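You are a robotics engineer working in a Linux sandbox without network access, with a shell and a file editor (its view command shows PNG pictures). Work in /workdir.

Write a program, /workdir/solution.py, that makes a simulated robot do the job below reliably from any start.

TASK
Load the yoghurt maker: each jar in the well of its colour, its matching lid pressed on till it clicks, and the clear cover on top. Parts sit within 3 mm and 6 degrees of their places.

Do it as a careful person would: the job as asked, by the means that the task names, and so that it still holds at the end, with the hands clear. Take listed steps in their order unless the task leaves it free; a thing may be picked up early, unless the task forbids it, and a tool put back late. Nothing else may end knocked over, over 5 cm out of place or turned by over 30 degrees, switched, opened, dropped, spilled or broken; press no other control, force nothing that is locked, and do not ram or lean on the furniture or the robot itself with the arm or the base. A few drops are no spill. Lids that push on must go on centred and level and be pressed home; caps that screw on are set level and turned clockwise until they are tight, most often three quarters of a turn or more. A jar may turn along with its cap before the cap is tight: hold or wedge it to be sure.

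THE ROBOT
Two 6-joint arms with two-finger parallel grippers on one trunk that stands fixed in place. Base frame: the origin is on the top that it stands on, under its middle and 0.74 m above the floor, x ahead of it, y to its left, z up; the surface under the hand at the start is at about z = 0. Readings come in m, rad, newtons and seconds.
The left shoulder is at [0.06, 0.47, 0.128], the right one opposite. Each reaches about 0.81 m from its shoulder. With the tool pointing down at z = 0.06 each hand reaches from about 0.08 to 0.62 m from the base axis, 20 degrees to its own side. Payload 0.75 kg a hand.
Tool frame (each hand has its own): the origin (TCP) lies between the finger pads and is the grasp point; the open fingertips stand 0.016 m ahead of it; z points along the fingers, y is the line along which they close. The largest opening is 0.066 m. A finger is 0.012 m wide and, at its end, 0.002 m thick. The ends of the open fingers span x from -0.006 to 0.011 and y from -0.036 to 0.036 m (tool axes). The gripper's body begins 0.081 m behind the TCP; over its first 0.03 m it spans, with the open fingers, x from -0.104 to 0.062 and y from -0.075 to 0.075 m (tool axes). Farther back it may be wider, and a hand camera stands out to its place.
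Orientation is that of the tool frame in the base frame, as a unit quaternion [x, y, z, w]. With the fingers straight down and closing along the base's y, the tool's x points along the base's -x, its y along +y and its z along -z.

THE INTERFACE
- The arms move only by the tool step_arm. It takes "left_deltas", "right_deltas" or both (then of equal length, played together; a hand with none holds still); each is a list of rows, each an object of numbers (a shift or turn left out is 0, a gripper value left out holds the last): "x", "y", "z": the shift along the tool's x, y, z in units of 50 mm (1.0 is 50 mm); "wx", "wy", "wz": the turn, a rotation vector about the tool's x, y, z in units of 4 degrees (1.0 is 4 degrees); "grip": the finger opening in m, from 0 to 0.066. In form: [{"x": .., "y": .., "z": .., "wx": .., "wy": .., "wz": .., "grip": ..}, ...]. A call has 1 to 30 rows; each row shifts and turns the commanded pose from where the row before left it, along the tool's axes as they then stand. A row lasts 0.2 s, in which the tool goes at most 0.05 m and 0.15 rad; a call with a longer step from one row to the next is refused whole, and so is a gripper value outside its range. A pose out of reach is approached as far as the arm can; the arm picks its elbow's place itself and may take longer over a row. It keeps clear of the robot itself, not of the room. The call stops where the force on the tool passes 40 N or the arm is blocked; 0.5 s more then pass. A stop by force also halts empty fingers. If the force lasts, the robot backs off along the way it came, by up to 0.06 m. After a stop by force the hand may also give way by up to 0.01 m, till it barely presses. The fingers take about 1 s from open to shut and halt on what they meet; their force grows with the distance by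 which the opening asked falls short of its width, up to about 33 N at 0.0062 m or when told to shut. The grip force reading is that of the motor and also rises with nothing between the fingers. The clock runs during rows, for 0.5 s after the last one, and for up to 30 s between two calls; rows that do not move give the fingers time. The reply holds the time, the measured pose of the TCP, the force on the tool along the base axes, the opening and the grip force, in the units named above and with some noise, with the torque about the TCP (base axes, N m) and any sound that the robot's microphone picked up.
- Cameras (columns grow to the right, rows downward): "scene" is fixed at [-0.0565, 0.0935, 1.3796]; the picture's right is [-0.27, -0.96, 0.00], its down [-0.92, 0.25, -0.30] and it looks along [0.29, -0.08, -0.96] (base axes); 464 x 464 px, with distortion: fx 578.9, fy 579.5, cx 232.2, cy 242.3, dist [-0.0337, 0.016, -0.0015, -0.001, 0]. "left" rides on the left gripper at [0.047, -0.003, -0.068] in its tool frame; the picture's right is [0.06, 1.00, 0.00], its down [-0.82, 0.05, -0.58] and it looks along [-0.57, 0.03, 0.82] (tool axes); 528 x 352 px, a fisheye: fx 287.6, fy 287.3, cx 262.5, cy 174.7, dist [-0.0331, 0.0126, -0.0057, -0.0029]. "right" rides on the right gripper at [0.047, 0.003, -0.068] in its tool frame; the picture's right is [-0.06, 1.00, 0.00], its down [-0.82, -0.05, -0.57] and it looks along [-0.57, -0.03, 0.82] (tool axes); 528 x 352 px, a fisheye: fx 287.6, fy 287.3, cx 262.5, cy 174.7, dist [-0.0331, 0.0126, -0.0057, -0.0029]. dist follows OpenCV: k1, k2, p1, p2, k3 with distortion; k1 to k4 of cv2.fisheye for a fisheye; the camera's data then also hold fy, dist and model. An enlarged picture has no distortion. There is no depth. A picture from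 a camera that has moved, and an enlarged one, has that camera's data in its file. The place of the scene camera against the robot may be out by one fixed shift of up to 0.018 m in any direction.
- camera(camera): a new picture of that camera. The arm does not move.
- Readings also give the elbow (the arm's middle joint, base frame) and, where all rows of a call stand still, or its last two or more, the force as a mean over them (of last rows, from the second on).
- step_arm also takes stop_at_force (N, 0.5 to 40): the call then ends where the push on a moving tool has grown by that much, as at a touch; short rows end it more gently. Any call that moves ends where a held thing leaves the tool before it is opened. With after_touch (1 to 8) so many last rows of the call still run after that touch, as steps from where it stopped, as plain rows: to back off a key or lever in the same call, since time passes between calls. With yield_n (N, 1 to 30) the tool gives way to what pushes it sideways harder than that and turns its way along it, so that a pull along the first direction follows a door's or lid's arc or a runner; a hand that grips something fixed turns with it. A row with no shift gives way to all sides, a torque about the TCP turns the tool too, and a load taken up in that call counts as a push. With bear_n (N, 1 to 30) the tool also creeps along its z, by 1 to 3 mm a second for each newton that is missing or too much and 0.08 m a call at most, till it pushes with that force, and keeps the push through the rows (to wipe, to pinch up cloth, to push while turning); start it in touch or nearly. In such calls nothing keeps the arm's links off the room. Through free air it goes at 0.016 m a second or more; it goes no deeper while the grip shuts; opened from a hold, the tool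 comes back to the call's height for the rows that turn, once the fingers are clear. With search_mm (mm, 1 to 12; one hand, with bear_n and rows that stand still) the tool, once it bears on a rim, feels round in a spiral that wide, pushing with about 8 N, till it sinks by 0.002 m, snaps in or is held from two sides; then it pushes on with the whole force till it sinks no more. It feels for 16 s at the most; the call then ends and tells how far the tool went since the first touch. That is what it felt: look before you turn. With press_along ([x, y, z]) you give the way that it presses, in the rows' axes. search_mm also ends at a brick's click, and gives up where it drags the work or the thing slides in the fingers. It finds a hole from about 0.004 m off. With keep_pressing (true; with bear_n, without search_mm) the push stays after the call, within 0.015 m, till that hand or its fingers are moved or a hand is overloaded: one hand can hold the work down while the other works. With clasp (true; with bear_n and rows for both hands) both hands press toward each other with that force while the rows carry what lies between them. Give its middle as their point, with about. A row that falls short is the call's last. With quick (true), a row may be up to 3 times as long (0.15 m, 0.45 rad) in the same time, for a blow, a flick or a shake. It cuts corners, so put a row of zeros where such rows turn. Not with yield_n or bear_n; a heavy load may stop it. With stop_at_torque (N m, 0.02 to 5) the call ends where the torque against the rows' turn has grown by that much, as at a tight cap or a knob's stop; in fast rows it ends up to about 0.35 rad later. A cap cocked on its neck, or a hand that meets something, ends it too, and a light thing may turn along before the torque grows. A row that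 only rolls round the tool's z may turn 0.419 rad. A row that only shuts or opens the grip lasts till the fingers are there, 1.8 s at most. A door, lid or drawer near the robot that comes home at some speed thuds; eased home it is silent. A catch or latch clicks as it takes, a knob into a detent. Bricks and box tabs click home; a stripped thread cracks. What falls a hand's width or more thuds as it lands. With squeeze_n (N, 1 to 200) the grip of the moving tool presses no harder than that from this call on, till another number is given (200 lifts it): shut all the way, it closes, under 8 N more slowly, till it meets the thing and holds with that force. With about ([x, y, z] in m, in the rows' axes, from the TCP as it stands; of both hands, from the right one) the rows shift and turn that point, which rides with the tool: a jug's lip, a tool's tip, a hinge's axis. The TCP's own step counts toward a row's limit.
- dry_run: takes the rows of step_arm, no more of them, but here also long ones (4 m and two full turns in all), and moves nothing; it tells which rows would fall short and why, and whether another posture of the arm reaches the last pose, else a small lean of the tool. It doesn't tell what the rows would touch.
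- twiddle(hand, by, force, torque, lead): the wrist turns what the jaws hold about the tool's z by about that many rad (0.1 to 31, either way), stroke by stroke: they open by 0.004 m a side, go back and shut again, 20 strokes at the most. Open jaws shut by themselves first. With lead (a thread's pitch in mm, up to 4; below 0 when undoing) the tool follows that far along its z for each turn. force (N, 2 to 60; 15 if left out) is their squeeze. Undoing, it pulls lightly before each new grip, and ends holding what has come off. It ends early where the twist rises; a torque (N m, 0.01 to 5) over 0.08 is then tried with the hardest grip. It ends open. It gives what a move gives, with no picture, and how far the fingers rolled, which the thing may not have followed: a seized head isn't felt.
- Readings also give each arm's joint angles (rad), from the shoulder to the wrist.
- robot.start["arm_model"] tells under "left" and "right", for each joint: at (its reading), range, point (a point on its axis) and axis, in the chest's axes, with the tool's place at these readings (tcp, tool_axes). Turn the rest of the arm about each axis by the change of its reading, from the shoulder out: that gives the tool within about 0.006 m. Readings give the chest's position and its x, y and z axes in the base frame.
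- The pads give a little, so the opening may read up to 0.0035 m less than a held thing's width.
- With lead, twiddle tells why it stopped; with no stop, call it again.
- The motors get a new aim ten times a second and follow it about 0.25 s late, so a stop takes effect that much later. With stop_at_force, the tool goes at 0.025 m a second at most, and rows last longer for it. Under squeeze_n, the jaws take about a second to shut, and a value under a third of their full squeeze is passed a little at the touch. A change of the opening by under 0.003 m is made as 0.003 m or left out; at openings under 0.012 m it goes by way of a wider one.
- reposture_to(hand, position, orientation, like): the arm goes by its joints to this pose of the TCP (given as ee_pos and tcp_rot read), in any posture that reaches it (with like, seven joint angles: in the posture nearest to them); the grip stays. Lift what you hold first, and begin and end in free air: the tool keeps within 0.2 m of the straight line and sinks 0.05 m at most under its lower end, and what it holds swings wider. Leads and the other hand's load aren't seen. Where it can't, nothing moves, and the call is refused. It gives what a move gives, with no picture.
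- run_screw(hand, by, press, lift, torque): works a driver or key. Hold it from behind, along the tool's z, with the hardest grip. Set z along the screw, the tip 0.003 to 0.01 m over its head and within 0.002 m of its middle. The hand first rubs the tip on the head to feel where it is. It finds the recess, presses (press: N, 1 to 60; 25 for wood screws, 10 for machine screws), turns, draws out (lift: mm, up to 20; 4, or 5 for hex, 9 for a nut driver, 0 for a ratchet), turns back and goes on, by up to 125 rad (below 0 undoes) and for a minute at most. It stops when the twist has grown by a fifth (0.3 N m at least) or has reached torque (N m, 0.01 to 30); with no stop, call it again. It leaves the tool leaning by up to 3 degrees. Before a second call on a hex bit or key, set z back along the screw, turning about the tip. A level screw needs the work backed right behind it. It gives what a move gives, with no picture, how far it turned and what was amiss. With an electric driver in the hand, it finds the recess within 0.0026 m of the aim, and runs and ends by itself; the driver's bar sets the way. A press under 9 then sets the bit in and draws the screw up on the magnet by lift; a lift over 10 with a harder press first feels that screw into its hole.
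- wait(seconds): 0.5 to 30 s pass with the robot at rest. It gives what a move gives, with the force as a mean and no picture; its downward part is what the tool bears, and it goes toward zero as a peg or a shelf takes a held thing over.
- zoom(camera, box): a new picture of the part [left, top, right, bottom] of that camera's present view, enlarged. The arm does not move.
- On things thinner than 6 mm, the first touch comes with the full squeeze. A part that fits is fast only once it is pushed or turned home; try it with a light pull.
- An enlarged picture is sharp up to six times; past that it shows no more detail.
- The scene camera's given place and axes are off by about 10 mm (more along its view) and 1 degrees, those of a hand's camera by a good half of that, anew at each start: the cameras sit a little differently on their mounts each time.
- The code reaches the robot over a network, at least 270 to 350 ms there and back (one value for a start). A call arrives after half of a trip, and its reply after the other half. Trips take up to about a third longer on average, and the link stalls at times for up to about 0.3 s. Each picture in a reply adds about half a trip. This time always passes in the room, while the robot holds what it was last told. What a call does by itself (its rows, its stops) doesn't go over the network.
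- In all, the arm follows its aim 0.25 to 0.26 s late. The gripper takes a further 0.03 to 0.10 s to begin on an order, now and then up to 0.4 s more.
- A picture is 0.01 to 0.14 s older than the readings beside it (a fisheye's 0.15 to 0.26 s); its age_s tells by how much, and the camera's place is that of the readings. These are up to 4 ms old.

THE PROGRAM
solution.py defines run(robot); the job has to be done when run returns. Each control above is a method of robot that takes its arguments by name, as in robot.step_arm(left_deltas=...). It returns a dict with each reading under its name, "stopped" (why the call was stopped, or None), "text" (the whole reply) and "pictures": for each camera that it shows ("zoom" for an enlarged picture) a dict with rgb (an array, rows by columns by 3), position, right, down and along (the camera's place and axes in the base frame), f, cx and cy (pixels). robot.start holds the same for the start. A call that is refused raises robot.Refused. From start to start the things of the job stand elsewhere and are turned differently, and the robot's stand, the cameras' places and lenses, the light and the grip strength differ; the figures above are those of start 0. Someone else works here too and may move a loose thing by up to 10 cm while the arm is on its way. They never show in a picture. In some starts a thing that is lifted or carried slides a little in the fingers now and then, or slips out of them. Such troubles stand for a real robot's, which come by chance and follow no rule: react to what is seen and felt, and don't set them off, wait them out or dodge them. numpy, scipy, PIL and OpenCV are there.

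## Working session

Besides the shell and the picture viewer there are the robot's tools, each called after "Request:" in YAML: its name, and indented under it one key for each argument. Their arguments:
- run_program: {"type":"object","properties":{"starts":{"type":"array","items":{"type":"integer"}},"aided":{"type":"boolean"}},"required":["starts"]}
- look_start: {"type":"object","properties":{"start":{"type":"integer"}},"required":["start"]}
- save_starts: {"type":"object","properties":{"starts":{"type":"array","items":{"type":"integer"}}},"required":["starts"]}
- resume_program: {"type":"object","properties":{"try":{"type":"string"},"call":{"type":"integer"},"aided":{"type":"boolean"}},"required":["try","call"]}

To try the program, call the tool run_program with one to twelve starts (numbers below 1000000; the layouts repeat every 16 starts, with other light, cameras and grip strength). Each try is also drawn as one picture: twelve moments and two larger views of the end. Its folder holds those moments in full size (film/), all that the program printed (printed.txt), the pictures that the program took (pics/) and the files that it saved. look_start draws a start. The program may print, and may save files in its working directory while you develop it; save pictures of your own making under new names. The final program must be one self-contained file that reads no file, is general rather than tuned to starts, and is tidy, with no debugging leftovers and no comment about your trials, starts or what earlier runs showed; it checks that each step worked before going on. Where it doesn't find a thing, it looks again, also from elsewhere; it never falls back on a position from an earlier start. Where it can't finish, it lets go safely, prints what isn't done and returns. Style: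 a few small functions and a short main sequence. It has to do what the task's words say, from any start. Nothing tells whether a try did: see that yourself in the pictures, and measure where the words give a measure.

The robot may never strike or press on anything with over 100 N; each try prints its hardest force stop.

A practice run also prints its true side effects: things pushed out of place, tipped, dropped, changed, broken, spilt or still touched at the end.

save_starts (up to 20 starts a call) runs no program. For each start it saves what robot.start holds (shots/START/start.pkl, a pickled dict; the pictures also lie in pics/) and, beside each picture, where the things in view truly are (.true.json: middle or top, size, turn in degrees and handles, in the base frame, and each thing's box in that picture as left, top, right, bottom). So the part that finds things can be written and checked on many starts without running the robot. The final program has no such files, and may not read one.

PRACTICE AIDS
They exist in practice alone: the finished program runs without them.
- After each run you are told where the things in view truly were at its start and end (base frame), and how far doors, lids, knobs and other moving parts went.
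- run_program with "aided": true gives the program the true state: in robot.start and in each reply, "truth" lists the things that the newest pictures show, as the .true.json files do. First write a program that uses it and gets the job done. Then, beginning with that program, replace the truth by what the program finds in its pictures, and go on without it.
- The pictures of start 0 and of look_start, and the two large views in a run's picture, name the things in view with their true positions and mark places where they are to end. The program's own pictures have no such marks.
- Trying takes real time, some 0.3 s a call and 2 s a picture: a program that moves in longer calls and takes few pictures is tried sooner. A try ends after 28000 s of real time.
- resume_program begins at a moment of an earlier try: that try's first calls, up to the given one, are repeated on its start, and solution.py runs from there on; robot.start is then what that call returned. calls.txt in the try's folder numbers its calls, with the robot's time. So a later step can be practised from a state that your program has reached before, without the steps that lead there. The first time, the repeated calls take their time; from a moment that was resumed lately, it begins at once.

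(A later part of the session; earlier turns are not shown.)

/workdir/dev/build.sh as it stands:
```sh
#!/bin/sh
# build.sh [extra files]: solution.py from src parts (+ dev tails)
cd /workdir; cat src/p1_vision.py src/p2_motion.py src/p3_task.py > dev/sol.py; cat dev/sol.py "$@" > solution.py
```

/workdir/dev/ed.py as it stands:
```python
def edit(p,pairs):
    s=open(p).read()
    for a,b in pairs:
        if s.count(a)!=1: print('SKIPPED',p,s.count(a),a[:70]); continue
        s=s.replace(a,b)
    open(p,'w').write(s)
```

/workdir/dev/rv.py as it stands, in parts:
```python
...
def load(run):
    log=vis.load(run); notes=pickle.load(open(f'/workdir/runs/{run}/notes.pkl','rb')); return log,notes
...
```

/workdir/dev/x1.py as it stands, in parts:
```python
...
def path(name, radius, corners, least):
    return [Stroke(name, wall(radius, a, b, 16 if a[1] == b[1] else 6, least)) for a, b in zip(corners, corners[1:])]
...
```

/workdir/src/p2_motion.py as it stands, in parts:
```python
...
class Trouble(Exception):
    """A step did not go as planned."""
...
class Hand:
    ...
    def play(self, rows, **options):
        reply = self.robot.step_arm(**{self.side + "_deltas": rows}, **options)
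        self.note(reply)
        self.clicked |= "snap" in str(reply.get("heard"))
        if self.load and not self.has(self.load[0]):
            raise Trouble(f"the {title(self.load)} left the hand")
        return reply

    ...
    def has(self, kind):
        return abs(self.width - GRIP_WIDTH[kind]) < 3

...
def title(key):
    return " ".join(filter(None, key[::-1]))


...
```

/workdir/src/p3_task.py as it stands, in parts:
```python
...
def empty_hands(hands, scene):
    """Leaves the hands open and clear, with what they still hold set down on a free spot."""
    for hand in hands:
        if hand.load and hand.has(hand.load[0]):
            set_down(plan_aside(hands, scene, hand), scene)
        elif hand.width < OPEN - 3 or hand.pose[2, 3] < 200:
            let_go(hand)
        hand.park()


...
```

Request:
run_program:
  starts: [86,111,110]
  aided: true

```text
start 86: the program ran to its end; ended at 1188 s after 665 calls; force stops 0; side effects: none; picture: runs/026_start86/film.png
truly, at the start (base frame, m): yoghurt maker middle [0.286, 0.021, 0.025], turned -90.0 degrees; cherry yoghurt jar middle [0.468, 0.27, 0.046], turned 130.0 degrees; blueberry yoghurt jar middle [0.411, 0.382, 0.046], turned 87.0 degrees; lemon yoghurt jar middle [0.344, 0.367, 0.046], turned -90.0 degrees; apple yoghurt jar middle [0.369, 0.29, 0.046], turned 75.0 degrees; clear cover middle [0.254, -0.258, 0.041], turned -102.0 degrees; red jar lid middle [0.357, 0.212, 0.018], turned 107.0 degrees; blue jar lid middle [0.247, 0.178, 0.018], turned -101.0 degrees; yellow jar lid middle [0.261, 0.367, 0.018], turned 90.0 degrees; green jar lid middle [0.24, 0.284, 0.018], turned -46.0 degrees; yoghurt board middle [0.344, 0.284, 0.005], turned -90.0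 degrees
truly, at the end (base frame, m): yoghurt maker middle [0.286, 0.021, 0.025], turned -90.0 degrees; cherry yoghurt jar middle [0.326, -0.02, 0.05], turned 144.0 degrees; blueberry yoghurt jar middle [0.326, 0.06, 0.05], turned -78.0 degrees; lemon yoghurt jar middle [0.247, 0.06, 0.05], turned -130.0 degrees; apple yoghurt jar middle [0.246, -0.018, 0.05], turned 157.0 degrees; clear cover middle [0.287, 0.023, 0.083], turned -13.0 degrees; red jar lid middle [0.326, -0.02, 0.084], turned 13.0 degrees; blue jar lid middle [0.326, 0.06, 0.084], turned -173.0 degrees; yellow jar lid middle [0.247, 0.06, 0.084], turned -21.0 degrees; green jar lid middle [0.246, -0.018, 0.084], turned -9.0 degrees; yoghurt board middle [0.344, 0.284, 0.005], turned -90.0 degrees
truly, parts that move: light switch rocker turns from -7 (shut) to 7 (open) degrees: -7 at the start, -7 to -7 on the way, -7 at the end
Setback: the red jar left the hand
Setback: the red jar is not where it was
Setback: the yellow jar left the hand
Setback: the yellow jar is not where it was
Setback: the cover left the hand
Setback: the cover is not where it was
Setback: the maker is not where it was
The yoghurt maker is loaded.

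start 111: the program ran to its end; ended at 1232 s after 725 calls; force stops 0; side effects: none; picture: runs/026_start111/film.png
truly, at the start (base frame, m): yoghurt maker middle [0.325, 0.015, 0.025], turned -90.0 degrees; cherry yoghurt jar middle [0.442, 0.198, 0.046], turned -88.0 degrees; blueberry yoghurt jar middle [0.421, 0.403, 0.046], turned -34.0 degrees; lemon yoghurt jar middle [0.346, 0.381, 0.046], turned -169.0 degrees; apple yoghurt jar middle [0.456, 0.311, 0.046], turned -79.0 degrees; clear cover middle [0.247, -0.26, 0.041], turned 42.0 degrees; red jar lid middle [0.366, 0.177, 0.018], turned 37.0 degrees; blue jar lid middle [0.245, 0.16, 0.016], turned -12.0 degrees; yellow jar lid middle [0.221, 0.357, 0.016], turned -68.0 degrees; green jar lid middle [0.308, 0.274, 0.018], turned 111.0 degrees; yoghurt board middle [0.356, 0.279, 0.005], turned -88.0 degrees; light switch rocker middle [0.735, 0.5, 0.353], turned to -7.0 degrees (shut -7.0, open 7.0); yoghurt leaflet middle [0.598, -0.095, 0.133], turned -95.0 degrees
truly, at the end (base frame, m): yoghurt maker middle [0.325, 0.015, 0.025], turned -90.0 degrees; cherry yoghurt jar middle [0.366, -0.026, 0.05], turned 108.0 degrees; blueberry yoghurt jar middle [0.365, 0.054, 0.05], turned -155.0 degrees; lemon yoghurt jar middle [0.286, 0.053, 0.05], turned 159.0 degrees; apple yoghurt jar middle [0.286, -0.026, 0.05], turned -94.0 degrees; clear cover middle [0.326, 0.015, 0.083], turned 106.0 degrees; red jar lid middle [0.366, -0.026, 0.084], turned -94.0 degrees; blue jar lid middle [0.365, 0.054, 0.084], turned -51.0 degrees; yellow jar lid middle [0.286, 0.053, 0.084], turned 84.0 degrees; green jar lid middle [0.286, -0.026, 0.084], turned 62.0 degrees; yoghurt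 board middle [0.356, 0.279, 0.005], turned -88.0 degrees
truly, parts that move: light switch rocker turns from -7 (shut) to 7 (open) degrees: -7 at the start, -7 to -7 on the way, -7 at the end
Setback: the red jar left the hand
Setback: the red jar is not where it was
Setback: the yellow jar left the hand
Setback: the yellow jar is not where it was
Setback: the red lid does not go in
Setback: the cover left the hand
Setback: the cover left the hand
The yoghurt maker is loaded.

start 110: the program ran to its end; ended at 1056 s after 602 calls; force stops 0; side effects: none; picture: runs/026_start110/film.png
truly, at the start (base frame, m): yoghurt maker middle [0.217, -0.065, 0.025], turned -91.0 degrees; cherry yoghurt jar middle [0.261, 0.232, 0.046], turned -163.0 degrees; blueberry yoghurt jar middle [0.436, 0.31, 0.025], turned -87.0 degrees; lemon yoghurt jar middle [0.304, 0.333, 0.046], turned 98.0 degrees; apple yoghurt jar middle [0.353, 0.223, 0.046], turned 57.0 degrees; clear cover middle [0.233, -0.315, 0.041], turned 175.0 degrees; red jar lid middle [0.272, 0.119, 0.018], turned 26.0 degrees; blue jar lid middle [0.115, 0.115, 0.015], turned 165.0 degrees; yellow jar lid middle [0.217, 0.355, 0.017], turned -124.0 degrees; green jar lid middle [0.182, 0.2, 0.018], turned 109.0 degrees; yoghurt leaflet middle [0.499, -0.056, 0.133], turned -87.0 degrees; yoghurt board middle [0.245, 0.225, 0.005], turned -90.0 degrees; light switch rocker middle [0.635, 0.45, 0.353], turned to -7.0 degrees (shut -7.0, open 7.0)
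truly, at the end (base frame, m): yoghurt maker middle [0.217, -0.066, 0.025], turned -91.0 degrees; cherry yoghurt jar middle [0.256, -0.106, 0.05], turned 122.0 degrees; blueberry yoghurt jar middle [0.258, -0.027, 0.05], turned 49.0 degrees; lemon yoghurt jar middle [0.177, -0.027, 0.05], turned -7.0 degrees; apple yoghurt jar middle [0.176, -0.103, 0.05], turned 45.0 degrees; clear cover middle [0.217, -0.065, 0.083], turned -135.0 degrees; red jar lid middle [0.256, -0.106, 0.084], turned -15.0 degrees; blue jar lid middle [0.258, -0.027, 0.084], turned 93.0 degrees; yellow jar lid middle [0.177, -0.027, 0.084], turned 59.0 degrees; green jar lid middle [0.176, -0.103, 0.084], turned 61.0 degrees; yoghurt board middle [0.245, 0.225, 0.005], turned -90.0 degrees; light switch rocker middle [0.635, 0.45, 0.353], turned to -7.0 degrees (shut -7.0, open 7.0); yoghurt leaflet middle [0.499, -0.056, 0.133], turned -87.0 degrees
truly, parts that move: light switch rocker turns from -7 (shut) to 7 (open) degrees: -7 at the start, -7 to -7 on the way, -7 at the end
Setback: the red jar left the hand
Setback: the red jar is not where it was
Setback: the yellow jar left the hand
Setback: the yellow jar is not where it was
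Setback: the yellow jar is not where it was
Setback: the cover left the hand
Setback: the cover left the hand
Setback: the cover left the hand
Setback: the cover left the hand
Setback: the cover left the hand
Not done: cover
```

```bash
cd /workdir && f(){ grep "^\[" runs/$1/trace.txt | awk "/$2/{f=1} f" | grep -v "SURVEY" | grep -v "$4" | cut -c1-125 | head -$3; echo; }; f 026_start110 "DROP .'cover" 26 "track cover"; f 026_start86 "DROP .'cover" 16 "track cover"; f 026_start111 "PLAN red lid" 30 "track\|HOLD"
```

```text
[578] DROP ('cover', None)
[579] PRINT Setback: the cover left the hand
[580] PRINT Setback: the cover left the hand
[590] PRINT Setback: the cover left the hand
[591] PRINT Setback: the cover left the hand
[601] PRINT Setback: the cover left the hand
[602] PRINT Not done: cover

[487] DROP ('cover', None)
[488] PRINT Setback: the cover left the hand
[528] PLAN cover right tilt 10 roll 90 to [282.6  15.8  44.8] final
[530] PRINT Setback: the cover is not where it was
[571] PLAN cover right tilt 10 roll 60 to [315.  -18.3  45.6] final
[582]  took True w 26.9 [-1.4 -0.1 -1.3 -0.  -1.6 -0. ]
[586]   track maker s9 q0 [-2.4  0.6 -0.6 -0.4  3.  -0. ]
[586] PRINT Setback: the maker is not where it was
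[590]  bear (3, 2.6) {} moved [  0.3   0.1 -14.2] F [-0.3, 1.1, 2.1]
[593]  set down [  90.  -163.3   45.5] (array([  98., -176.,   41.]), 0)
[630] PLAN cover right tilt 10 roll 0 to [289.7  22.4  45.1] final
[641]  took True w 26.9 [ 0.6 -0.1 -1.5 -0.   0.2 -0.2]
[644]   track maker s83 q37 [-2.9 16.1 -3.5  3.7 -1.1  0. ]
[644]    off [ 4.5 -8.2 77.8] t2.8 true [ 6. -8. 78.] t2 Fz -6.8
[646]   track maker s73 q29 [-0.8  0.4 -0.6  0.8  0.1  0. ]
[646]    off [-0.9  0.3 73.7] t0.5 true [-1. -1. 74.] t0 Fz 2.0

[399] PLAN red lid left tilt 15 roll 285 to [366.5 -31.3  77.6] final
[413]  took True w 51.3 [ 0.5  0.1 -0.1  0.6  0.4 -0.1]
[417]    off [ 4.6  4.2 34.6] t1.0 true [ 4.4  1.6 34. ] t1 Fz 2.8
[419]    off [ 0.  -0.9 13.4] t0.4 true [-0.6 -2.4 13. ] t0 Fz 3.4
[421]    off [ 0.5 -2.1  9.5] t4.2 true [ 0.4 -4.4  9. ] t3 Fz 5.8
[423]    off [ 1.6 -1.6 13.1] t4.4 true [ 1.4 -3.4 13. ] t4 Fz -2.7
[425]    off [-0.9  1.8 10.3] t2.8 true [-0.6  0.6 11. ] t3 Fz 0.1
[427]    off [-0.5 -1.1 15.6] t0.3 true [-0.6 -2.4 15. ] t0 Fz 0.5
[429]    off [ 0.7 -0.9  8.3] t7.0 true [ 0.4 -3.4  8. ] t7 Fz 9.8
[431]    off [ 2.9 -2.5 13. ] t7.8 true [ 2.4 -5.4 13. ] t8 Fz -2.1
[433]    off [-2.7 -0.9 10.5] t2.7 true [-2.6 -3.4 10. ] t3 Fz -1.0
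[435]    off [-1.3 -2.1 14.2] t0.9 true [-1.6 -3.4 14. ] t0 Fz -1.6
[437]    off [ 0.8  2.  13.4] t1.0 true [ 0.4  0.6 13. ] t1 Fz -1.1
[439]    off [ 0.4 -0.9 16.6] t0.3 true [ 0.4 -2.4 16. ] t0 Fz -1.2
[441]    off [-0.9  0.2 11.7] t0.2 true [-0.6 -1.4 11. ] t0 Fz 3.2
[443]    off [ 0.3 -0.5  9.9] t3.7 true [ 0.4 -2.4  8. ] t5 Fz 8.9
[445]    off [ 2.  -1.6 17.4] t5.0 true [ 2.4 -3.4 16. ] t6 Fz -2.6
[447]    off [-0.8 -1.3 10.7] t0.8 true [-0.6 -2.4 10. ] t1 Fz 0.2
[449]    off [-1.3  0.5 10.4] t1.0 true [-0.6 -0.4 10. ] t1 Fz -1.2
[451]    off [ 1.1  1.4 13. ] t0.4 true [ 1.4 -0.4 12. ] t0 Fz -1.1
[453]    off [ 0.8 -0.5 15.3] t0.3 true [ 1.4 -2.4 15. ] t0 Fz 0.6
[455]    off [ 1.1 -2.3 10. ] t1.4 true [ 1.4 -4.4  9. ] t2 Fz 10.7
[457]    off [ 2.8 -0.3 15.9] t2.5 true [ 2.4 -3.4 15. ] t4 Fz -3.6
[459]    off [-1.3 -2.  11. ] t0.4 true [-1.6 -3.4 10. ] t1 Fz 0.0
[461]    off [-0.1 -0.1 12.2] t0.5 true [ 0.4 -1.4 11. ] t2 Fz -5.8
[463]    off [ 2.5 -1.8  8.7] t1.5 true [ 2.4 -3.4  8. ] t3 Fz 9.8
[464] PRINT Setback: the red lid does not go in
[469]  bear (3, 2.6) {} moved [  0.2  -0.1 -16.9] F [1.8, -1.3, 3.5]
[472]  set down [152.2 146.2   9.7] (array([147., 148.,   8.]), 0)
[494] PLAN red lid left tilt 15 roll 345 to [368.4 -26.9  77.6] final
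```

```bash
cd /workdir && cat > /tmp/e5.py <<'E'
import sys; sys.path.insert(0,'dev')
from ed import edit
edit('src/p2_motion.py',[
('''            raise Trouble(f"the {title(self.load)} left the hand")
''','''            lost, self.load = self.load, None
            raise Trouble(f"the {title(lost)} left the hand")
''')])
edit('src/p3_task.py',[('if hand.load and hand.has(hand.load[0]):','if hand.load:')])
E
python /tmp/e5.py; dev/build.sh; awk 'length>120{print FILENAME":"FNR": "length}' solution.py; grep -n "debug\|open(\|pickle\|truth\|\.cost" solution.py; python -c "import solution"; tail -48 solution.py; cp solution.py dev/final_v2.py
```

```text
    settle(hand, scene)
    let_go(hand)
    return is_seated(hand, scene, key)


# ---------------------------------------------------------------- the job

def install(hands, scene, key):
    """Gets a part into its seat, by way of free spots where it has to be stood up or handed over."""
    for _ in range(8):
        move = plan(hands, scene, key)
        hands[1 - hands.index(move.hand)].park()
        if not take(move, scene, key):
            continue
        if not move.final:
            set_down(move, scene)
        elif seat_part(move, scene):
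            return
    raise Trouble(f"the {title(key)} does not get into its seat")


def empty_hands(hands, scene):
    """Leaves the hands open and clear, with what they still hold set down on a free spot."""
    for hand in hands:
        if hand.load:
            set_down(plan_aside(hands, scene, hand), scene)
        elif hand.width < OPEN - 3 or hand.pose[2, 3] < 200:
            let_go(hand)
        hand.park()


def run(robot):
    hands, scene = [Hand(robot, side) for side in ("left", "right")], {}
    todo, setbacks = list(PARTS), 0
    while todo and setbacks < 5:
        try:
            empty_hands(hands, scene)
            survey(hands, todo + [MAKER, BOARD, LEAFLET], scene, thorough=setbacks > 1)
            while todo:
                install(hands, scene, todo[0])
                todo, setbacks = todo[1:], 0
        except (Trouble, robot.Refused) as trouble:
            print("Setback:", trouble)
            setbacks += 1
    for _ in range(2):
        with suppress(Trouble, robot.Refused):
            empty_hands(hands, scene)
    print("Not done: " + ", ".join(map(title, todo)) if todo else "The yoghurt maker is loaded.")
```

Request:
run_program:
  starts: [120,121,122,123,124,125,126,127,128,129,130,131]

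```text
start 120: the program ran to its end; ended at 783 s after 463 calls; force stops 0; side effects: none; picture: runs/027_start120/film.png
truly, at the start (base frame, m): yoghurt maker middle [0.333, -0.112, 0.025], turned -70.0 degrees; cherry yoghurt jar middle [0.437, 0.135, 0.046], turned 170.0 degrees; blueberry yoghurt jar middle [0.526, 0.291, 0.025], turned -94.0 degrees; lemon yoghurt jar middle [0.313, 0.31, 0.046], turned 65.0 degrees; apple yoghurt jar middle [0.336, 0.2, 0.046], turned -139.0 degrees; clear cover middle [0.294, -0.361, 0.041], turned -92.0 degrees; red jar lid middle [0.346, 0.098, 0.018], turned 79.0 degrees; blue jar lid middle [0.261, 0.107, 0.018], turned 90.0 degrees; yellow jar lid middle [0.209, 0.305, 0.014], turned -93.0 degrees; green jar lid middle [0.241, 0.182, 0.018], turned -162.0 degrees; yoghurt leaflet middle [0.606, -0.003, 0.133], turned -89.0 degrees; yoghurt board middle [0.344, 0.191, 0.005], turned -90.0 degrees; light switch rocker middle [0.735, 0.4, 0.353], turned to -7.0 degrees (shut -7.0, open 7.0)
truly, at the end (base frame, m): yoghurt maker middle [0.333, -0.112, 0.025], turned -70.0 degrees; cherry yoghurt jar middle [0.383, -0.136, 0.05], turned 120.0 degrees; blueberry yoghurt jar middle [0.358, -0.063, 0.05], turned -128.0 degrees; lemon yoghurt jar middle [0.282, -0.09, 0.05], turned 35.0 degrees; apple yoghurt jar middle [0.308, -0.164, 0.05], turned 132.0 degrees; clear cover middle [0.333, -0.111, 0.083], turned -48.0 degrees; red jar lid middle [0.383, -0.136, 0.084], turned 57.0 degrees; blue jar lid middle [0.358, -0.063, 0.084], turned 58.0 degrees; yellow jar lid middle [0.282, -0.09, 0.084], turned 27.0 degrees; green jar lid middle [0.308, -0.164, 0.084], turned 86.0 degrees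; yoghurt board middle [0.344, 0.191, 0.005], turned -90.0 degrees
truly, parts that move: light switch rocker turns from -7 (shut) to 7 (open) degrees: -7 at the start, -7 to -7 on the way, -7 at the end
The yoghurt maker is loaded.

start 121: the program ran to its end; ended at 685 s after 419 calls; force stops 0; side effects: none; picture: runs/027_start121/film.png
truly, at the start (base frame, m): yoghurt maker middle [0.256, -0.078, 0.025], turned 1.0 degrees; cherry yoghurt jar middle [0.465, 0.102, 0.046], turned 130.0 degrees; blueberry yoghurt jar middle [0.415, 0.356, 0.025], turned -4.0 degrees; lemon yoghurt jar middle [0.324, 0.293, 0.046], turned 4.0 degrees; apple yoghurt jar middle [0.428, 0.175, 0.046], turned -90.0 degrees; clear cover middle [0.277, -0.371, 0.041], turned 43.0 degrees; red jar lid middle [0.441, 0.021, 0.008], turned -77.0 degrees; blue jar lid middle [0.262, 0.092, 0.018], turned 90.0 degrees; yellow jar lid middle [0.232, 0.263, 0.018], turned -9.0 degrees; green jar lid middle [0.332, 0.166, 0.018], turned -16.0 degrees; yoghurt leaflet middle [0.615, -0.085, 0.133], turned -90.0 degrees; yoghurt board middle [0.345, 0.175, 0.005], turned -90.0 degrees; light switch rocker middle [0.735, 0.4, 0.353], turned to -7.0 degrees (shut -7.0, open 7.0)
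truly, at the end (base frame, m): yoghurt maker middle [0.257, -0.078, 0.025], turned 1.0 degrees; cherry yoghurt jar middle [0.295, -0.039, 0.05], turned 148.0 degrees; blueberry yoghurt jar middle [0.216, -0.039, 0.05], turned -136.0 degrees; lemon yoghurt jar middle [0.217, -0.119, 0.05], turned -129.0 degrees; apple yoghurt jar middle [0.297, -0.117, 0.05], turned 119.0 degrees; clear cover middle [0.257, -0.076, 0.083], turned 62.0 degrees; red jar lid middle [0.295, -0.039, 0.084], turned -54.0 degrees; blue jar lid middle [0.216, -0.039, 0.084], turned 128.0 degrees; yellow jar lid middle [0.217, -0.119, 0.084], turned -140.0 degrees; green jar lid middle [0.297, -0.117, 0.084], turned -63.0 degrees; yoghurt board middle [0.345, 0.175, 0.005], turned -90.0 degrees
truly, parts that move: light switch rocker turns from -7 (shut) to 7 (open) degrees: -7 at the start, -7 to -7 on the way, -7 at the end
The yoghurt maker is loaded.

start 122: the program ran to its end; ended at 769 s after 483 calls; force stops 0; side effects: none; picture: runs/027_start122/film.png
truly, at the start (base frame, m): yoghurt maker middle [0.293, -0.133, 0.025], turned -87.0 degrees; cherry yoghurt jar middle [0.349, 0.183, 0.046], turned 158.0 degrees; blueberry yoghurt jar middle [0.46, 0.291, 0.046], turned -162.0 degrees; lemon yoghurt jar middle [0.378, 0.293, 0.046], turned -142.0 degrees; apple yoghurt jar middle [0.429, 0.188, 0.046], turned -130.0 degrees; clear cover middle [0.315, -0.387, 0.041], turned -169.0 degrees; red jar lid middle [0.465, 0.083, 0.018], turned 56.0 degrees; blue jar lid middle [0.336, 0.075, 0.018], turned -10.0 degrees; yellow jar lid middle [0.208, 0.262, 0.015], turned 9.0 degrees; green jar lid middle [0.262, 0.175, 0.018], turned 90.0 degrees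; yoghurt board middle [0.345, 0.175, 0.005], turned -90.0 degrees; yoghurt leaflet middle [0.617, -0.082, 0.133], turned -91.0 degrees; light switch rocker middle [0.735, 0.4, 0.353], turned to -7.0 degrees (shut -7.0, open 7.0)
truly, at the end (base frame, m): yoghurt maker middle [0.293, -0.133, 0.025], turned -87.0 degrees; cherry yoghurt jar middle [0.335, -0.17, 0.05], turned 68.0 degrees; blueberry yoghurt jar middle [0.331, -0.09, 0.05], turned 167.0 degrees; lemon yoghurt jar middle [0.251, -0.097, 0.05], turned 175.0 degrees; apple yoghurt jar middle [0.256, -0.176, 0.05], turned 142.0 degrees; clear cover middle [0.295, -0.131, 0.083], turned -147.0 degrees; red jar lid middle [0.335, -0.17, 0.084], turned 31.0 degrees; blue jar lid middle [0.331, -0.09, 0.084], turned 165.0 degrees; yellow jar lid middle [0.251, -0.097, 0.084], turned 125.0 degrees; green jar lid middle [0.256, -0.176, 0.084], turned 74.0 degrees; yoghurt board middle [0.345, 0.175, 0.005], turned -90.0 degrees
truly, parts that move: light switch rocker turns from -7 (shut) to 7 (open) degrees: -7 at the start, -7 to -7 on the way, -7 at the end
Setback: the green jar left the hand
Setback: the green lid is not where it was
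The yoghurt maker is loaded.

start 123: the program ran to its end; ended at 755 s after 450 calls; force stops 0; side effects: none; picture: runs/027_start123/film.png
truly, at the start (base frame, m): yoghurt maker middle [0.312, -0.101, 0.025], turned -83.0 degrees; cherry yoghurt jar middle [0.439, 0.064, 0.046], turned -153.0 degrees; blueberry yoghurt jar middle [0.536, 0.234, 0.025], turned -102.0 degrees; lemon yoghurt jar middle [0.351, 0.295, 0.046], turned 159.0 degrees; apple yoghurt jar middle [0.416, 0.174, 0.046], turned -97.0 degrees; clear cover middle [0.258, -0.374, 0.041], turned -65.0 degrees; red jar lid middle [0.348, 0.097, 0.018], turned -109.0 degrees; blue jar lid middle [0.241, 0.113, 0.018], turned 83.0 degrees; yellow jar lid middle [0.213, 0.279, 0.016], turned 105.0 degrees; green jar lid middle [0.34, 0.215, 0.018], turned 134.0 degrees; yoghurt board middle [0.334, 0.185, 0.005], turned -97.0 degrees; yoghurt leaflet middle [0.603, -0.127, 0.133], turned -95.0 degrees; light switch rocker middle [0.735, 0.4, 0.353], turned to -7.0 degrees (shut -7.0, open 7.0)
truly, at the end (base frame, m): yoghurt maker middle [0.312, -0.101, 0.025], turned -83.0 degrees; cherry yoghurt jar middle [0.356, -0.135, 0.05], turned 115.0 degrees; blueberry yoghurt jar middle [0.347, -0.057, 0.05], turned 108.0 degrees; lemon yoghurt jar middle [0.268, -0.066, 0.05], turned 95.0 degrees; apple yoghurt jar middle [0.279, -0.144, 0.05], turned 175.0 degrees; clear cover middle [0.313, -0.102, 0.083], turned 16.0 degrees; red jar lid middle [0.356, -0.135, 0.084], turned -4.0 degrees; blue jar lid middle [0.347, -0.057, 0.084], turned -33.0 degrees; yellow jar lid middle [0.268, -0.066, 0.084], turned -131.0 degrees; green jar lid middle [0.279, -0.144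, 0.084], turned 25.0 degrees; yoghurt board middle [0.334, 0.185, 0.005], turned -97.0 degrees; yoghurt leaflet middle [0.603, -0.127, 0.133], turned -95.0 degrees
truly, parts that move: light switch rocker turns from -7 (shut) to 7 (open) degrees: -7 at the start, -7 to -7 on the way, -7 at the end
The yoghurt maker is loaded.

start 124: the program ran to its end; ended at 726 s after 435 calls; force stops 0; side effects: none; picture: runs/027_start124/film.png
truly, at the start (base frame, m): yoghurt maker middle [0.285, -0.122, 0.025], turned -107.0 degrees; cherry yoghurt jar middle [0.404, 0.095, 0.046], turned -104.0 degrees; blueberry yoghurt jar middle [0.468, 0.302, 0.046], turned 19.0 degrees; lemon yoghurt jar middle [0.347, 0.372, 0.025], turned 8.0 degrees; apple yoghurt jar middle [0.436, 0.182, 0.046], turned -87.0 degrees; clear cover middle [0.27, -0.392, 0.041], turned 53.0 degrees; red jar lid middle [0.224, 0.087, 0.016], turned 87.0 degrees; blue jar lid middle [0.363, 0.167, 0.018], turned 12.0 degrees; yellow jar lid middle [0.262, 0.313, 0.014], turned 174.0 degrees; green jar lid middle [0.254, 0.204, 0.018], turned 26.0 degrees; yoghurt board middle [0.353, 0.178, 0.005], turned -87.0 degrees; yoghurt leaflet middle [0.6, -0.042, 0.133], turned -90.0 degrees
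truly, at the end (base frame, m): yoghurt maker middle [0.285, -0.122, 0.025], turned -107.0 degrees; cherry yoghurt jar middle [0.312, -0.171, 0.05], turned -26.0 degrees; blueberry yoghurt jar middle [0.335, -0.097, 0.05], turned -158.0 degrees; lemon yoghurt jar middle [0.259, -0.074, 0.05], turned 132.0 degrees; apple yoghurt jar middle [0.236, -0.149, 0.05], turned 26.0 degrees; clear cover middle [0.284, -0.122, 0.083], turned 148.0 degrees; red jar lid middle [0.312, -0.171, 0.084], turned 81.0 degrees; blue jar lid middle [0.335, -0.097, 0.084], turned -17.0 degrees; yellow jar lid middle [0.259, -0.074, 0.084], turned 42.0 degrees; green jar lid middle [0.236, -0.149, 0.084], turned -131.0 degrees; yoghurt board middle [0.353, 0.178, 0.005], turned -87.0 degrees
truly, parts that move: light switch rocker turns from -7 (shut) to 7 (open) degrees: -7 at the start, -7 to -7 on the way, -7 at the end
The yoghurt maker is loaded.

start 125: the program ran to its end; ended at 940 s after 502 calls; force stops 0; side effects: none; picture: runs/027_start125/film.png
truly, at the start (base frame, m): yoghurt maker middle [0.333, -0.108, 0.025], turned -112.0 degrees; cherry yoghurt jar middle [0.43, 0.089, 0.046], turned -97.0 degrees; blueberry yoghurt jar middle [0.506, 0.35, 0.025], turned 170.0 degrees; lemon yoghurt jar middle [0.367, 0.264, 0.046], turned -97.0 degrees; apple yoghurt jar middle [0.44, 0.172, 0.046], turned -97.0 degrees; clear cover middle [0.331, -0.382, 0.041], turned 27.0 degrees; red jar lid middle [0.348, 0.099, 0.018], turned 83.0 degrees; blue jar lid middle [0.351, 0.175, 0.018], turned -87.0 degrees; yellow jar lid middle [0.257, 0.296, 0.018], turned 49.0 degrees; green jar lid middle [0.245, 0.121, 0.018], turned -103.0 degrees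; yoghurt board middle [0.357, 0.181, 0.005], turned -97.0 degrees; light switch rocker middle [0.735, 0.4, 0.353], turned to -7.0 degrees (shut -7.0, open 7.0); yoghurt leaflet middle [0.616, -0.103, 0.133], turned -88.0 degrees
truly, at the end (base frame, m): yoghurt maker middle [0.333, -0.108, 0.025], turned -112.0 degrees; cherry yoghurt jar middle [0.355, -0.159, 0.05], turned -114.0 degrees; blueberry yoghurt jar middle [0.383, -0.087, 0.05], turned 96.0 degrees; lemon yoghurt jar middle [0.312, -0.057, 0.05], turned -166.0 degrees; apple yoghurt jar middle [0.282, -0.129, 0.05], turned 90.0 degrees; clear cover middle [0.331, -0.382, 0.041], turned 27.0 degrees; red jar lid middle [0.331, -0.108, 0.05], turned 82.0 degrees; blue jar lid middle [0.383, -0.087, 0.084], turned -96.0 degrees; yellow jar lid middle [0.257, 0.296, 0.018], turned 49.0 degrees; green jar lid middle [0.245, 0.121, 0.018], turned -103.0 degrees; yoghurt board middle [0.357, 0.181, 0.005], turned -97.0 degrees
truly, parts that move: light switch rocker turns from -7 (shut) to 7 (open) degrees: -7 at the start, -7 to -7 on the way, -7 at the end
Setback: the red jar left the hand
Setback: the red lid left the hand
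Setback: the red lid is not where it was
Setback: no safe way to take the red lid
Setback: no safe way to take the red lid
Setback: no safe way to take the red lid
Not done: red lid, green lid, yellow lid, cover

start 126: the program ran to its end; ended at 545 s after 342 calls; force stops 0; side effects: none; picture: runs/027_start126/film.png
truly, at the start (base frame, m): yoghurt maker middle [0.217, -0.065, 0.025], turned -91.0 degrees; cherry yoghurt jar middle [0.261, 0.232, 0.046], turned -163.0 degrees; blueberry yoghurt jar middle [0.437, 0.31, 0.025], turned -87.0 degrees; lemon yoghurt jar middle [0.304, 0.333, 0.046], turned 98.0 degrees; apple yoghurt jar middle [0.353, 0.223, 0.046], turned 57.0 degrees; clear cover middle [0.233, -0.315, 0.041], turned 175.0 degrees; red jar lid middle [0.272, 0.119, 0.018], turned 26.0 degrees; blue jar lid middle [0.115, 0.115, 0.015], turned 165.0 degrees; yellow jar lid middle [0.217, 0.355, 0.017], turned -124.0 degrees; green jar lid middle [0.182, 0.2, 0.018], turned 109.0 degrees; light switch rocker middle [0.635, 0.45, 0.353], turned to -7.0 degrees (shut -7.0, open 7.0); yoghurt board middle [0.245, 0.225, 0.005], turned -90.0 degrees; yoghurt leaflet middle [0.499, -0.056, 0.133], turned -87.0 degrees
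truly, at the end (base frame, m): yoghurt maker middle [0.217, -0.065, 0.025], turned -91.0 degrees; cherry yoghurt jar middle [0.256, -0.105, 0.05], turned 106.0 degrees; blueberry yoghurt jar middle [0.256, -0.026, 0.05], turned 46.0 degrees; lemon yoghurt jar middle [0.178, -0.024, 0.05], turned 82.0 degrees; apple yoghurt jar middle [0.177, -0.106, 0.05], turned -9.0 degrees; clear cover middle [0.218, -0.065, 0.083], turned -138.0 degrees; red jar lid middle [0.256, -0.105, 0.084], turned -17.0 degrees; blue jar lid middle [0.256, -0.026, 0.084], turned 80.0 degrees; yellow jar lid middle [0.178, -0.024, 0.084], turned 117.0 degrees; green jar lid middle [0.177, -0.106, 0.084], turned 57.0 degrees; yoghurt board middle [0.245, 0.225, 0.005], turned -90.0 degrees; light switch rocker middle [0.635, 0.45, 0.353], turned to -7.0 degrees (shut -7.0, open 7.0); yoghurt leaflet middle [0.499, -0.056, 0.133], turned -87.0 degrees
truly, parts that move: light switch rocker turns from -7 (shut) to 7 (open) degrees: -7 at the start, -7 to -7 on the way, -7 at the end
The yoghurt maker is loaded.

start 127: the program ran to its end; ended at 554 s after 360 calls; force stops 0; side effects: none; picture: runs/027_start127/film.png
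truly, at the start (base frame, m): yoghurt maker middle [0.325, 0.015, 0.025], turned -90.0 degrees; cherry yoghurt jar middle [0.442, 0.198, 0.046], turned -88.0 degrees; blueberry yoghurt jar middle [0.421, 0.403, 0.046], turned -34.0 degrees; lemon yoghurt jar middle [0.346, 0.381, 0.046], turned -169.0 degrees; apple yoghurt jar middle [0.456, 0.311, 0.046], turned -79.0 degrees; clear cover middle [0.247, -0.26, 0.041], turned 42.0 degrees; red jar lid middle [0.366, 0.177, 0.018], turned 37.0 degrees; blue jar lid middle [0.245, 0.16, 0.016], turned -12.0 degrees; yellow jar lid middle [0.221, 0.357, 0.016], turned -68.0 degrees; green jar lid middle [0.308, 0.274, 0.018], turned 111.0 degrees; yoghurt board middle [0.356, 0.279, 0.005], turned -88.0 degrees; light switch rocker middle [0.735, 0.5, 0.353], turned to -7.0 degrees (shut -7.0, open 7.0); yoghurt leaflet middle [0.598, -0.095, 0.133], turned -95.0 degrees
truly, at the end (base frame, m): yoghurt maker middle [0.325, 0.015, 0.025], turned -90.0 degrees; cherry yoghurt jar middle [0.366, -0.026, 0.05], turned 170.0 degrees; blueberry yoghurt jar middle [0.363, 0.054, 0.05], turned -155.0 degrees; lemon yoghurt jar middle [0.286, 0.055, 0.05], turned 146.0 degrees; apple yoghurt jar middle [0.286, -0.025, 0.05], turned -95.0 degrees; clear cover middle [0.327, 0.015, 0.083], turned 105.0 degrees; red jar lid middle [0.366, -0.026, 0.084], turned 26.0 degrees; blue jar lid middle [0.363, 0.054, 0.084], turned -46.0 degrees; yellow jar lid middle [0.286, 0.055, 0.084], turned 79.0 degrees; green jar lid middle [0.286, -0.025, 0.084], turned 72.0 degrees; yoghurt board middle [0.356, 0.279, 0.005], turned -88.0 degrees
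truly, parts that move: light switch rocker turns from -7 (shut) to 7 (open) degrees: -7 at the start, -7 to -7 on the way, -7 at the end
Setback: the yellow jar left the hand
Setback: the cover is not where it was
The yoghurt maker is loaded.

start 128: the program ran to its end; ended at 698 s after 424 calls; force stops 0; side effects: none; picture: runs/027_start128/film.png
truly, at the start (base frame, m): yoghurt maker middle [0.29, -0.129, 0.025], turned -93.0 degrees; cherry yoghurt jar middle [0.333, 0.187, 0.046], turned -177.0 degrees; blueberry yoghurt jar middle [0.421, 0.289, 0.046], turned 14.0 degrees; lemon yoghurt jar middle [0.345, 0.258, 0.046], turned -90.0 degrees; apple yoghurt jar middle [0.424, 0.205, 0.046], turned -81.0 degrees; clear cover middle [0.35, -0.419, 0.041], turned -4.0 degrees; red jar lid middle [0.29, 0.058, 0.018], turned -100.0 degrees; blue jar lid middle [0.467, 0.094, 0.018], turned -58.0 degrees; yellow jar lid middle [0.262, 0.258, 0.018], turned 90.0 degrees; green jar lid middle [0.262, 0.175, 0.018], turned 90.0 degrees; yoghurt board middle [0.345, 0.175, 0.005], turned -90.0 degrees; yoghurt leaflet middle [0.615, -0.085, 0.133], turned -90.0 degrees
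truly, at the end (base frame, m): yoghurt maker middle [0.291, -0.129, 0.025], turned -93.0 degrees; cherry yoghurt jar middle [0.327, -0.172, 0.05], turned 78.0 degrees; blueberry yoghurt jar middle [0.332, -0.092, 0.05], turned 104.0 degrees; lemon yoghurt jar middle [0.254, -0.088, 0.05], turned -144.0 degrees; apple yoghurt jar middle [0.25, -0.167, 0.05], turned -178.0 degrees; clear cover middle [0.289, -0.131, 0.083], turned -18.0 degrees; red jar lid middle [0.327, -0.172, 0.084], turned -38.0 degrees; blue jar lid middle [0.332, -0.092, 0.084], turned 96.0 degrees; yellow jar lid middle [0.254, -0.088, 0.084], turned 48.0 degrees; green jar lid middle [0.25, -0.167, 0.084], turned 23.0 degrees; yoghurt board middle [0.345, 0.175, 0.005], turned -90.0 degrees
truly, parts that move: light switch rocker turns from -7 (shut) to 7 (open) degrees: -7 at the start, -7 to -7 on the way, -7 at the end
The yoghurt maker is loaded.

start 129: the program ran to its end; ended at 773 s after 492 calls; force stops 0; side effects: none; picture: runs/027_start129/film.png
truly, at the start (base frame, m): yoghurt maker middle [0.366, -0.123, 0.025], turned 1.0 degrees; cherry yoghurt jar middle [0.475, 0.024, 0.036], turned -168.0 degrees; blueberry yoghurt jar middle [0.428, 0.258, 0.046], turned -90.0 degrees; lemon yoghurt jar middle [0.355, 0.274, 0.046], turned -77.0 degrees; apple yoghurt jar middle [0.462, 0.187, 0.046], turned -167.0 degrees; clear cover middle [0.27, -0.405, 0.041], turned -157.0 degrees; red jar lid middle [0.355, 0.103, 0.018], turned -57.0 degrees; blue jar lid middle [0.224, 0.124, 0.018], turned 8.0 degrees; yellow jar lid middle [0.206, 0.268, 0.015], turned 20.0 degrees; green jar lid middle [0.3, 0.186, 0.018], turned -86.0 degrees; yoghurt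 board middle [0.345, 0.175, 0.005], turned -90.0 degrees; yoghurt leaflet middle [0.615, -0.085, 0.133], turned -90.0 degrees; light switch rocker middle [0.735, 0.4, 0.353], turned to -7.0 degrees (shut -7.0, open 7.0)
truly, at the end (base frame, m): yoghurt maker middle [0.366, -0.123, 0.025], turned 1.0 degrees; cherry yoghurt jar middle [0.405, -0.082, 0.05], turned 43.0 degrees; blueberry yoghurt jar middle [0.326, -0.085, 0.05], turned -138.0 degrees; lemon yoghurt jar middle [0.327, -0.162, 0.05], turned 159.0 degrees; apple yoghurt jar middle [0.407, -0.161, 0.05], turned 143.0 degrees; clear cover middle [0.366, -0.122, 0.083], turned -50.0 degrees; red jar lid middle [0.405, -0.082, 0.084], turned -74.0 degrees; blue jar lid middle [0.326, -0.085, 0.084], turned -138.0 degrees; yellow jar lid middle [0.327, -0.162, 0.084], turned 38.0 degrees; green jar lid middle [0.407, -0.161, 0.084], turned -118.0 degrees; yoghurt board middle [0.345, 0.175, 0.005], turned -90.0 degrees
truly, parts that move: light switch rocker turns from -7 (shut) to 7 (open) degrees: -7 at the start, -7 to -7 on the way, -7 at the end
The yoghurt maker is loaded.

start 130: the program ran to its end; ended at 647 s after 374 calls; force stops 0; side effects: none; picture: runs/027_start130/film.png
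truly, at the start (base frame, m): yoghurt maker middle [0.187, -0.111, 0.025], turned -9.0 degrees; cherry yoghurt jar middle [0.217, 0.079, 0.046], turned 150.0 degrees; blueberry yoghurt jar middle [0.337, 0.366, 0.025], turned -5.0 degrees; lemon yoghurt jar middle [0.222, 0.301, 0.046], turned 89.0 degrees; apple yoghurt jar middle [0.322, 0.076, 0.046], turned 139.0 degrees; clear cover middle [0.249, -0.382, 0.041], turned 165.0 degrees; red jar lid middle [0.239, 0.19, 0.018], turned -129.0 degrees; blue jar lid middle [0.118, 0.106, 0.018], turned 65.0 degrees; yellow jar lid middle [0.119, 0.302, 0.015], turned -154.0 degrees; green jar lid middle [0.154, 0.188, 0.018], turned 89.0 degrees; yoghurt board middle [0.237, 0.186, 0.005], turned -91.0 degrees; light switch rocker middle [0.635, 0.4, 0.353], turned to -7.0 degrees (shut -7.0, open 7.0); yoghurt leaflet middle [0.51, -0.138, 0.133], turned -88.0 degrees
truly, at the end (base frame, m): yoghurt maker middle [0.187, -0.111, 0.025], turned -9.0 degrees; cherry yoghurt jar middle [0.233, -0.079, 0.05], turned -114.0 degrees; blueberry yoghurt jar middle [0.154, -0.067, 0.05], turned 110.0 degrees; lemon yoghurt jar middle [0.142, -0.145, 0.05], turned -38.0 degrees; apple yoghurt jar middle [0.221, -0.155, 0.05], turned -173.0 degrees; clear cover middle [0.187, -0.11, 0.083], turned 144.0 degrees; red jar lid middle [0.233, -0.079, 0.084], turned 180.0 degrees; blue jar lid middle [0.154, -0.067, 0.084], turned 43.0 degrees; yellow jar lid middle [0.142, -0.145, 0.084], turned -40.0 degrees; green jar lid middle [0.221, -0.155, 0.084], turned 106.0 degrees; yoghurt board middle [0.237, 0.186, 0.005], turned -91.0 degrees; light switch rocker middle [0.635, 0.4, 0.353], turned to -7.0 degrees (shut -7.0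, open 7.0); yoghurt leaflet middle [0.51, -0.138, 0.133], turned -88.0 degrees
truly, parts that move: light switch rocker turns from -7 (shut) to 7 (open) degrees: -7 at the start, -7 to -7 on the way, -7 at the end
The yoghurt maker is loaded.

start 131: the program ran to its end; ended at 848 s after 502 calls; force stops 0; side effects: none; picture: runs/027_start131/film.png
truly, at the start (base frame, m): yoghurt maker middle [0.353, -0.105, 0.025], turned -17.0 degrees; cherry yoghurt jar middle [0.404, 0.07, 0.046], turned 26.0 degrees; blueberry yoghurt jar middle [0.455, 0.253, 0.046], turned -63.0 degrees; lemon yoghurt jar middle [0.345, 0.258, 0.046], turned -90.0 degrees; apple yoghurt jar middle [0.451, 0.165, 0.046], turned 17.0 degrees; clear cover middle [0.309, -0.372, 0.041], turned 32.0 degrees; red jar lid middle [0.347, 0.18, 0.018], turned -2.0 degrees; blue jar lid middle [0.3, 0.106, 0.018], turned -177.0 degrees; yellow jar lid middle [0.211, 0.305, 0.013], turned 157.0 degrees; green jar lid middle [0.233, 0.18, 0.018], turned -88.0 degrees; yoghurt board middle [0.345, 0.175, 0.005], turned -90.0 degrees; yoghurt leaflet middle [0.609, -0.089, 0.133], turned -92.0 degrees; light switch rocker middle [0.735, 0.4, 0.353], turned to -7.0 degrees (shut -7.0, open 7.0)
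truly, at the end (base frame, m): yoghurt maker middle [0.353, -0.105, 0.025], turned -17.0 degrees; cherry yoghurt jar middle [0.403, -0.078, 0.05], turned 87.0 degrees; blueberry yoghurt jar middle [0.326, -0.055, 0.05], turned -1.0 degrees; lemon yoghurt jar middle [0.303, -0.133, 0.05], turned 165.0 degrees; apple yoghurt jar middle [0.379, -0.155, 0.05], turned -40.0 degrees; clear cover middle [0.354, -0.104, 0.083], turned 32.0 degrees; red jar lid middle [0.403, -0.078, 0.084], turned -46.0 degrees; blue jar lid middle [0.326, -0.055, 0.084], turned -147.0 degrees; yellow jar lid middle [0.303, -0.133, 0.084], turned -176.0 degrees; green jar lid middle [0.379, -0.155, 0.084], turned -164.0 degrees; yoghurt board middle [0.345, 0.175, 0.005], turned -90.0 degrees
truly, parts that move: light switch rocker turns from -7 (shut) to 7 (open) degrees: -7 at the start, -7 to -7 on the way, -7 at the end
Setback: the blue jar left the hand
Setback: the yellow jar left the hand
The yoghurt maker is loaded.
```

```bash
cd /workdir; cmp solution.py dev/final_v2.py && echo same; ls runs/027_start125 runs/027_start125/pics | head -100; cat runs/027_start125/printed.txt; cat runs/027_start125/calls.txt | tail -120
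```

```text
same
runs/027_start125:
calls.txt
film
film.png
pics
printed.txt
solution.py

runs/027_start125/pics:
000_left.json
000_left.png
000_right.json
000_right.png
000_scene.json
000_scene.png
005_left.json
005_left.png
007_left.json
007_left.png
010_left.json
010_left.png
012_left.json
012_left.png
016_right.json
016_right.png
020_right.json
020_right.png
022_right.json
022_right.png
025_right.json
025_right.png
029_left.json
029_left.png
032_left.json
032_left.png
035_left.json
035_left.png
037_left.json
037_left.png
039_left.json
039_left.png
047_left.json
047_left.png
059_right.json
059_right.png
063_right.json
063_right.png
065_right.json
065_right.png
067_right.json
067_right.png
070_right.json
070_right.png
074_right.json
074_right.png
076_right.json
076_right.png
078_right.json
078_right.png
081_right.json
081_right.png
083_right.json
083_right.png
087_right.json
087_right.png
091_right.json
091_right.png
095_left.json
095_left.png
098_left.json
098_left.png
101_left.json
101_left.png
103_left.json
103_left.png
105_left.json
105_left.png
108_left.json
108_left.png
116_left.json
116_left.png
118_left.json
118_left.png
120_left.json
120_left.png
123_left.json
123_left.png
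126_right.json
126_right.png
128_right.json
128_right.png
131_right.json
131_right.png
133_right.json
133_right.png
137_left.json
137_left.png
140_left.json
140_left.png
142_left.json
Setback: the red jar left the hand
Setback: the red lid left the hand
Setback: the red lid is not where it was
Setback: no safe way to take the red lid
Setback: no safe way to take the red lid
Setback: no safe way to take the red lid
Not done: red lid, green lid, yellow lid, cover
383 678.4 s step_arm
384 678.8 s camera
385 681.2 s step_arm
386 681.7 s camera
387 685.0 s step_arm
388 702.5 s step_arm
389 703.8 s step_arm
390 704.2 s camera
391 705.6 s step_arm
392 707.7 s step_arm
393 708.9 s step_arm
394 713.6 s step_arm
395 715.9 s step_arm
396 716.3 s camera
397 718.1 s step_arm
398 718.6 s camera
399 720.8 s step_arm
400 721.1 s camera
401 723.3 s step_arm
402 723.7 s camera
403 726.7 s step_arm
404 729.0 s step_arm
405 729.4 s camera
406 731.4 s step_arm
407 731.9 s camera
408 734.0 s step_arm
409 734.3 s camera
410 736.6 s step_arm
411 737.0 s camera
412 740.0 s step_arm
413 749.8 s step_arm
414 750.2 s camera
415 752.4 s step_arm
416 752.9 s camera
417 756.5 s step_arm
418 756.9 s camera
419 759.5 s step_arm
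420 759.9 s camera
421 763.1 s step_arm
422 765.6 s step_arm
423 766.0 s camera
424 768.2 s step_arm
425 768.7 s camera
426 772.4 s step_arm
427 772.8 s camera
428 775.2 s step_arm
429 775.6 s camera
430 778.8 s step_arm
431 797.2 s step_arm
432 797.6 s camera
433 799.5 s step_arm
434 799.9 s camera
435 801.9 s step_arm
436 802.3 s camera
437 804.5 s step_arm
438 804.9 s camera
439 807.9 s step_arm
440 810.2 s step_arm
441 810.6 s camera
442 812.5 s step_arm
443 812.8 s camera
444 814.9 s step_arm
445 815.2 s camera
446 817.4 s step_arm
447 817.8 s camera
448 820.9 s step_arm
449 829.7 s step_arm
450 830.0 s camera
451 832.2 s step_arm
452 832.6 s camera
453 836.3 s step_arm
454 836.6 s camera
455 839.1 s step_arm
456 839.5 s camera
457 842.7 s step_arm
458 845.3 s step_arm
459 845.7 s camera
460 847.9 s step_arm
461 848.3 s camera
462 852.0 s step_arm
463 852.4 s camera
464 854.8 s step_arm
465 855.2 s camera
466 858.5 s step_arm
467 877.0 s step_arm
468 877.4 s camera
469 879.2 s step_arm
470 879.6 s camera
471 881.7 s step_arm
472 882.1 s camera
473 884.4 s step_arm
474 884.8 s camera
475 887.8 s step_arm
476 890.1 s step_arm
477 890.5 s camera
478 892.4 s step_arm
479 892.7 s camera
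480 895.0 s step_arm
481 895.4 s camera
482 897.5 s step_arm
483 897.9 s camera
484 901.0 s step_arm
485 911.3 s step_arm
486 911.6 s camera
487 913.8 s step_arm
488 914.2 s camera
489 917.9 s step_arm
490 918.3 s camera
491 920.7 s step_arm
492 921.1 s camera
493 924.3 s step_arm
494 926.8 s step_arm
495 927.2 s camera
496 929.4 s step_arm
497 929.7 s camera
498 933.4 s step_arm
499 933.7 s camera
500 936.2 s step_arm
501 936.6 s camera
502 939.9 s step_arm
```

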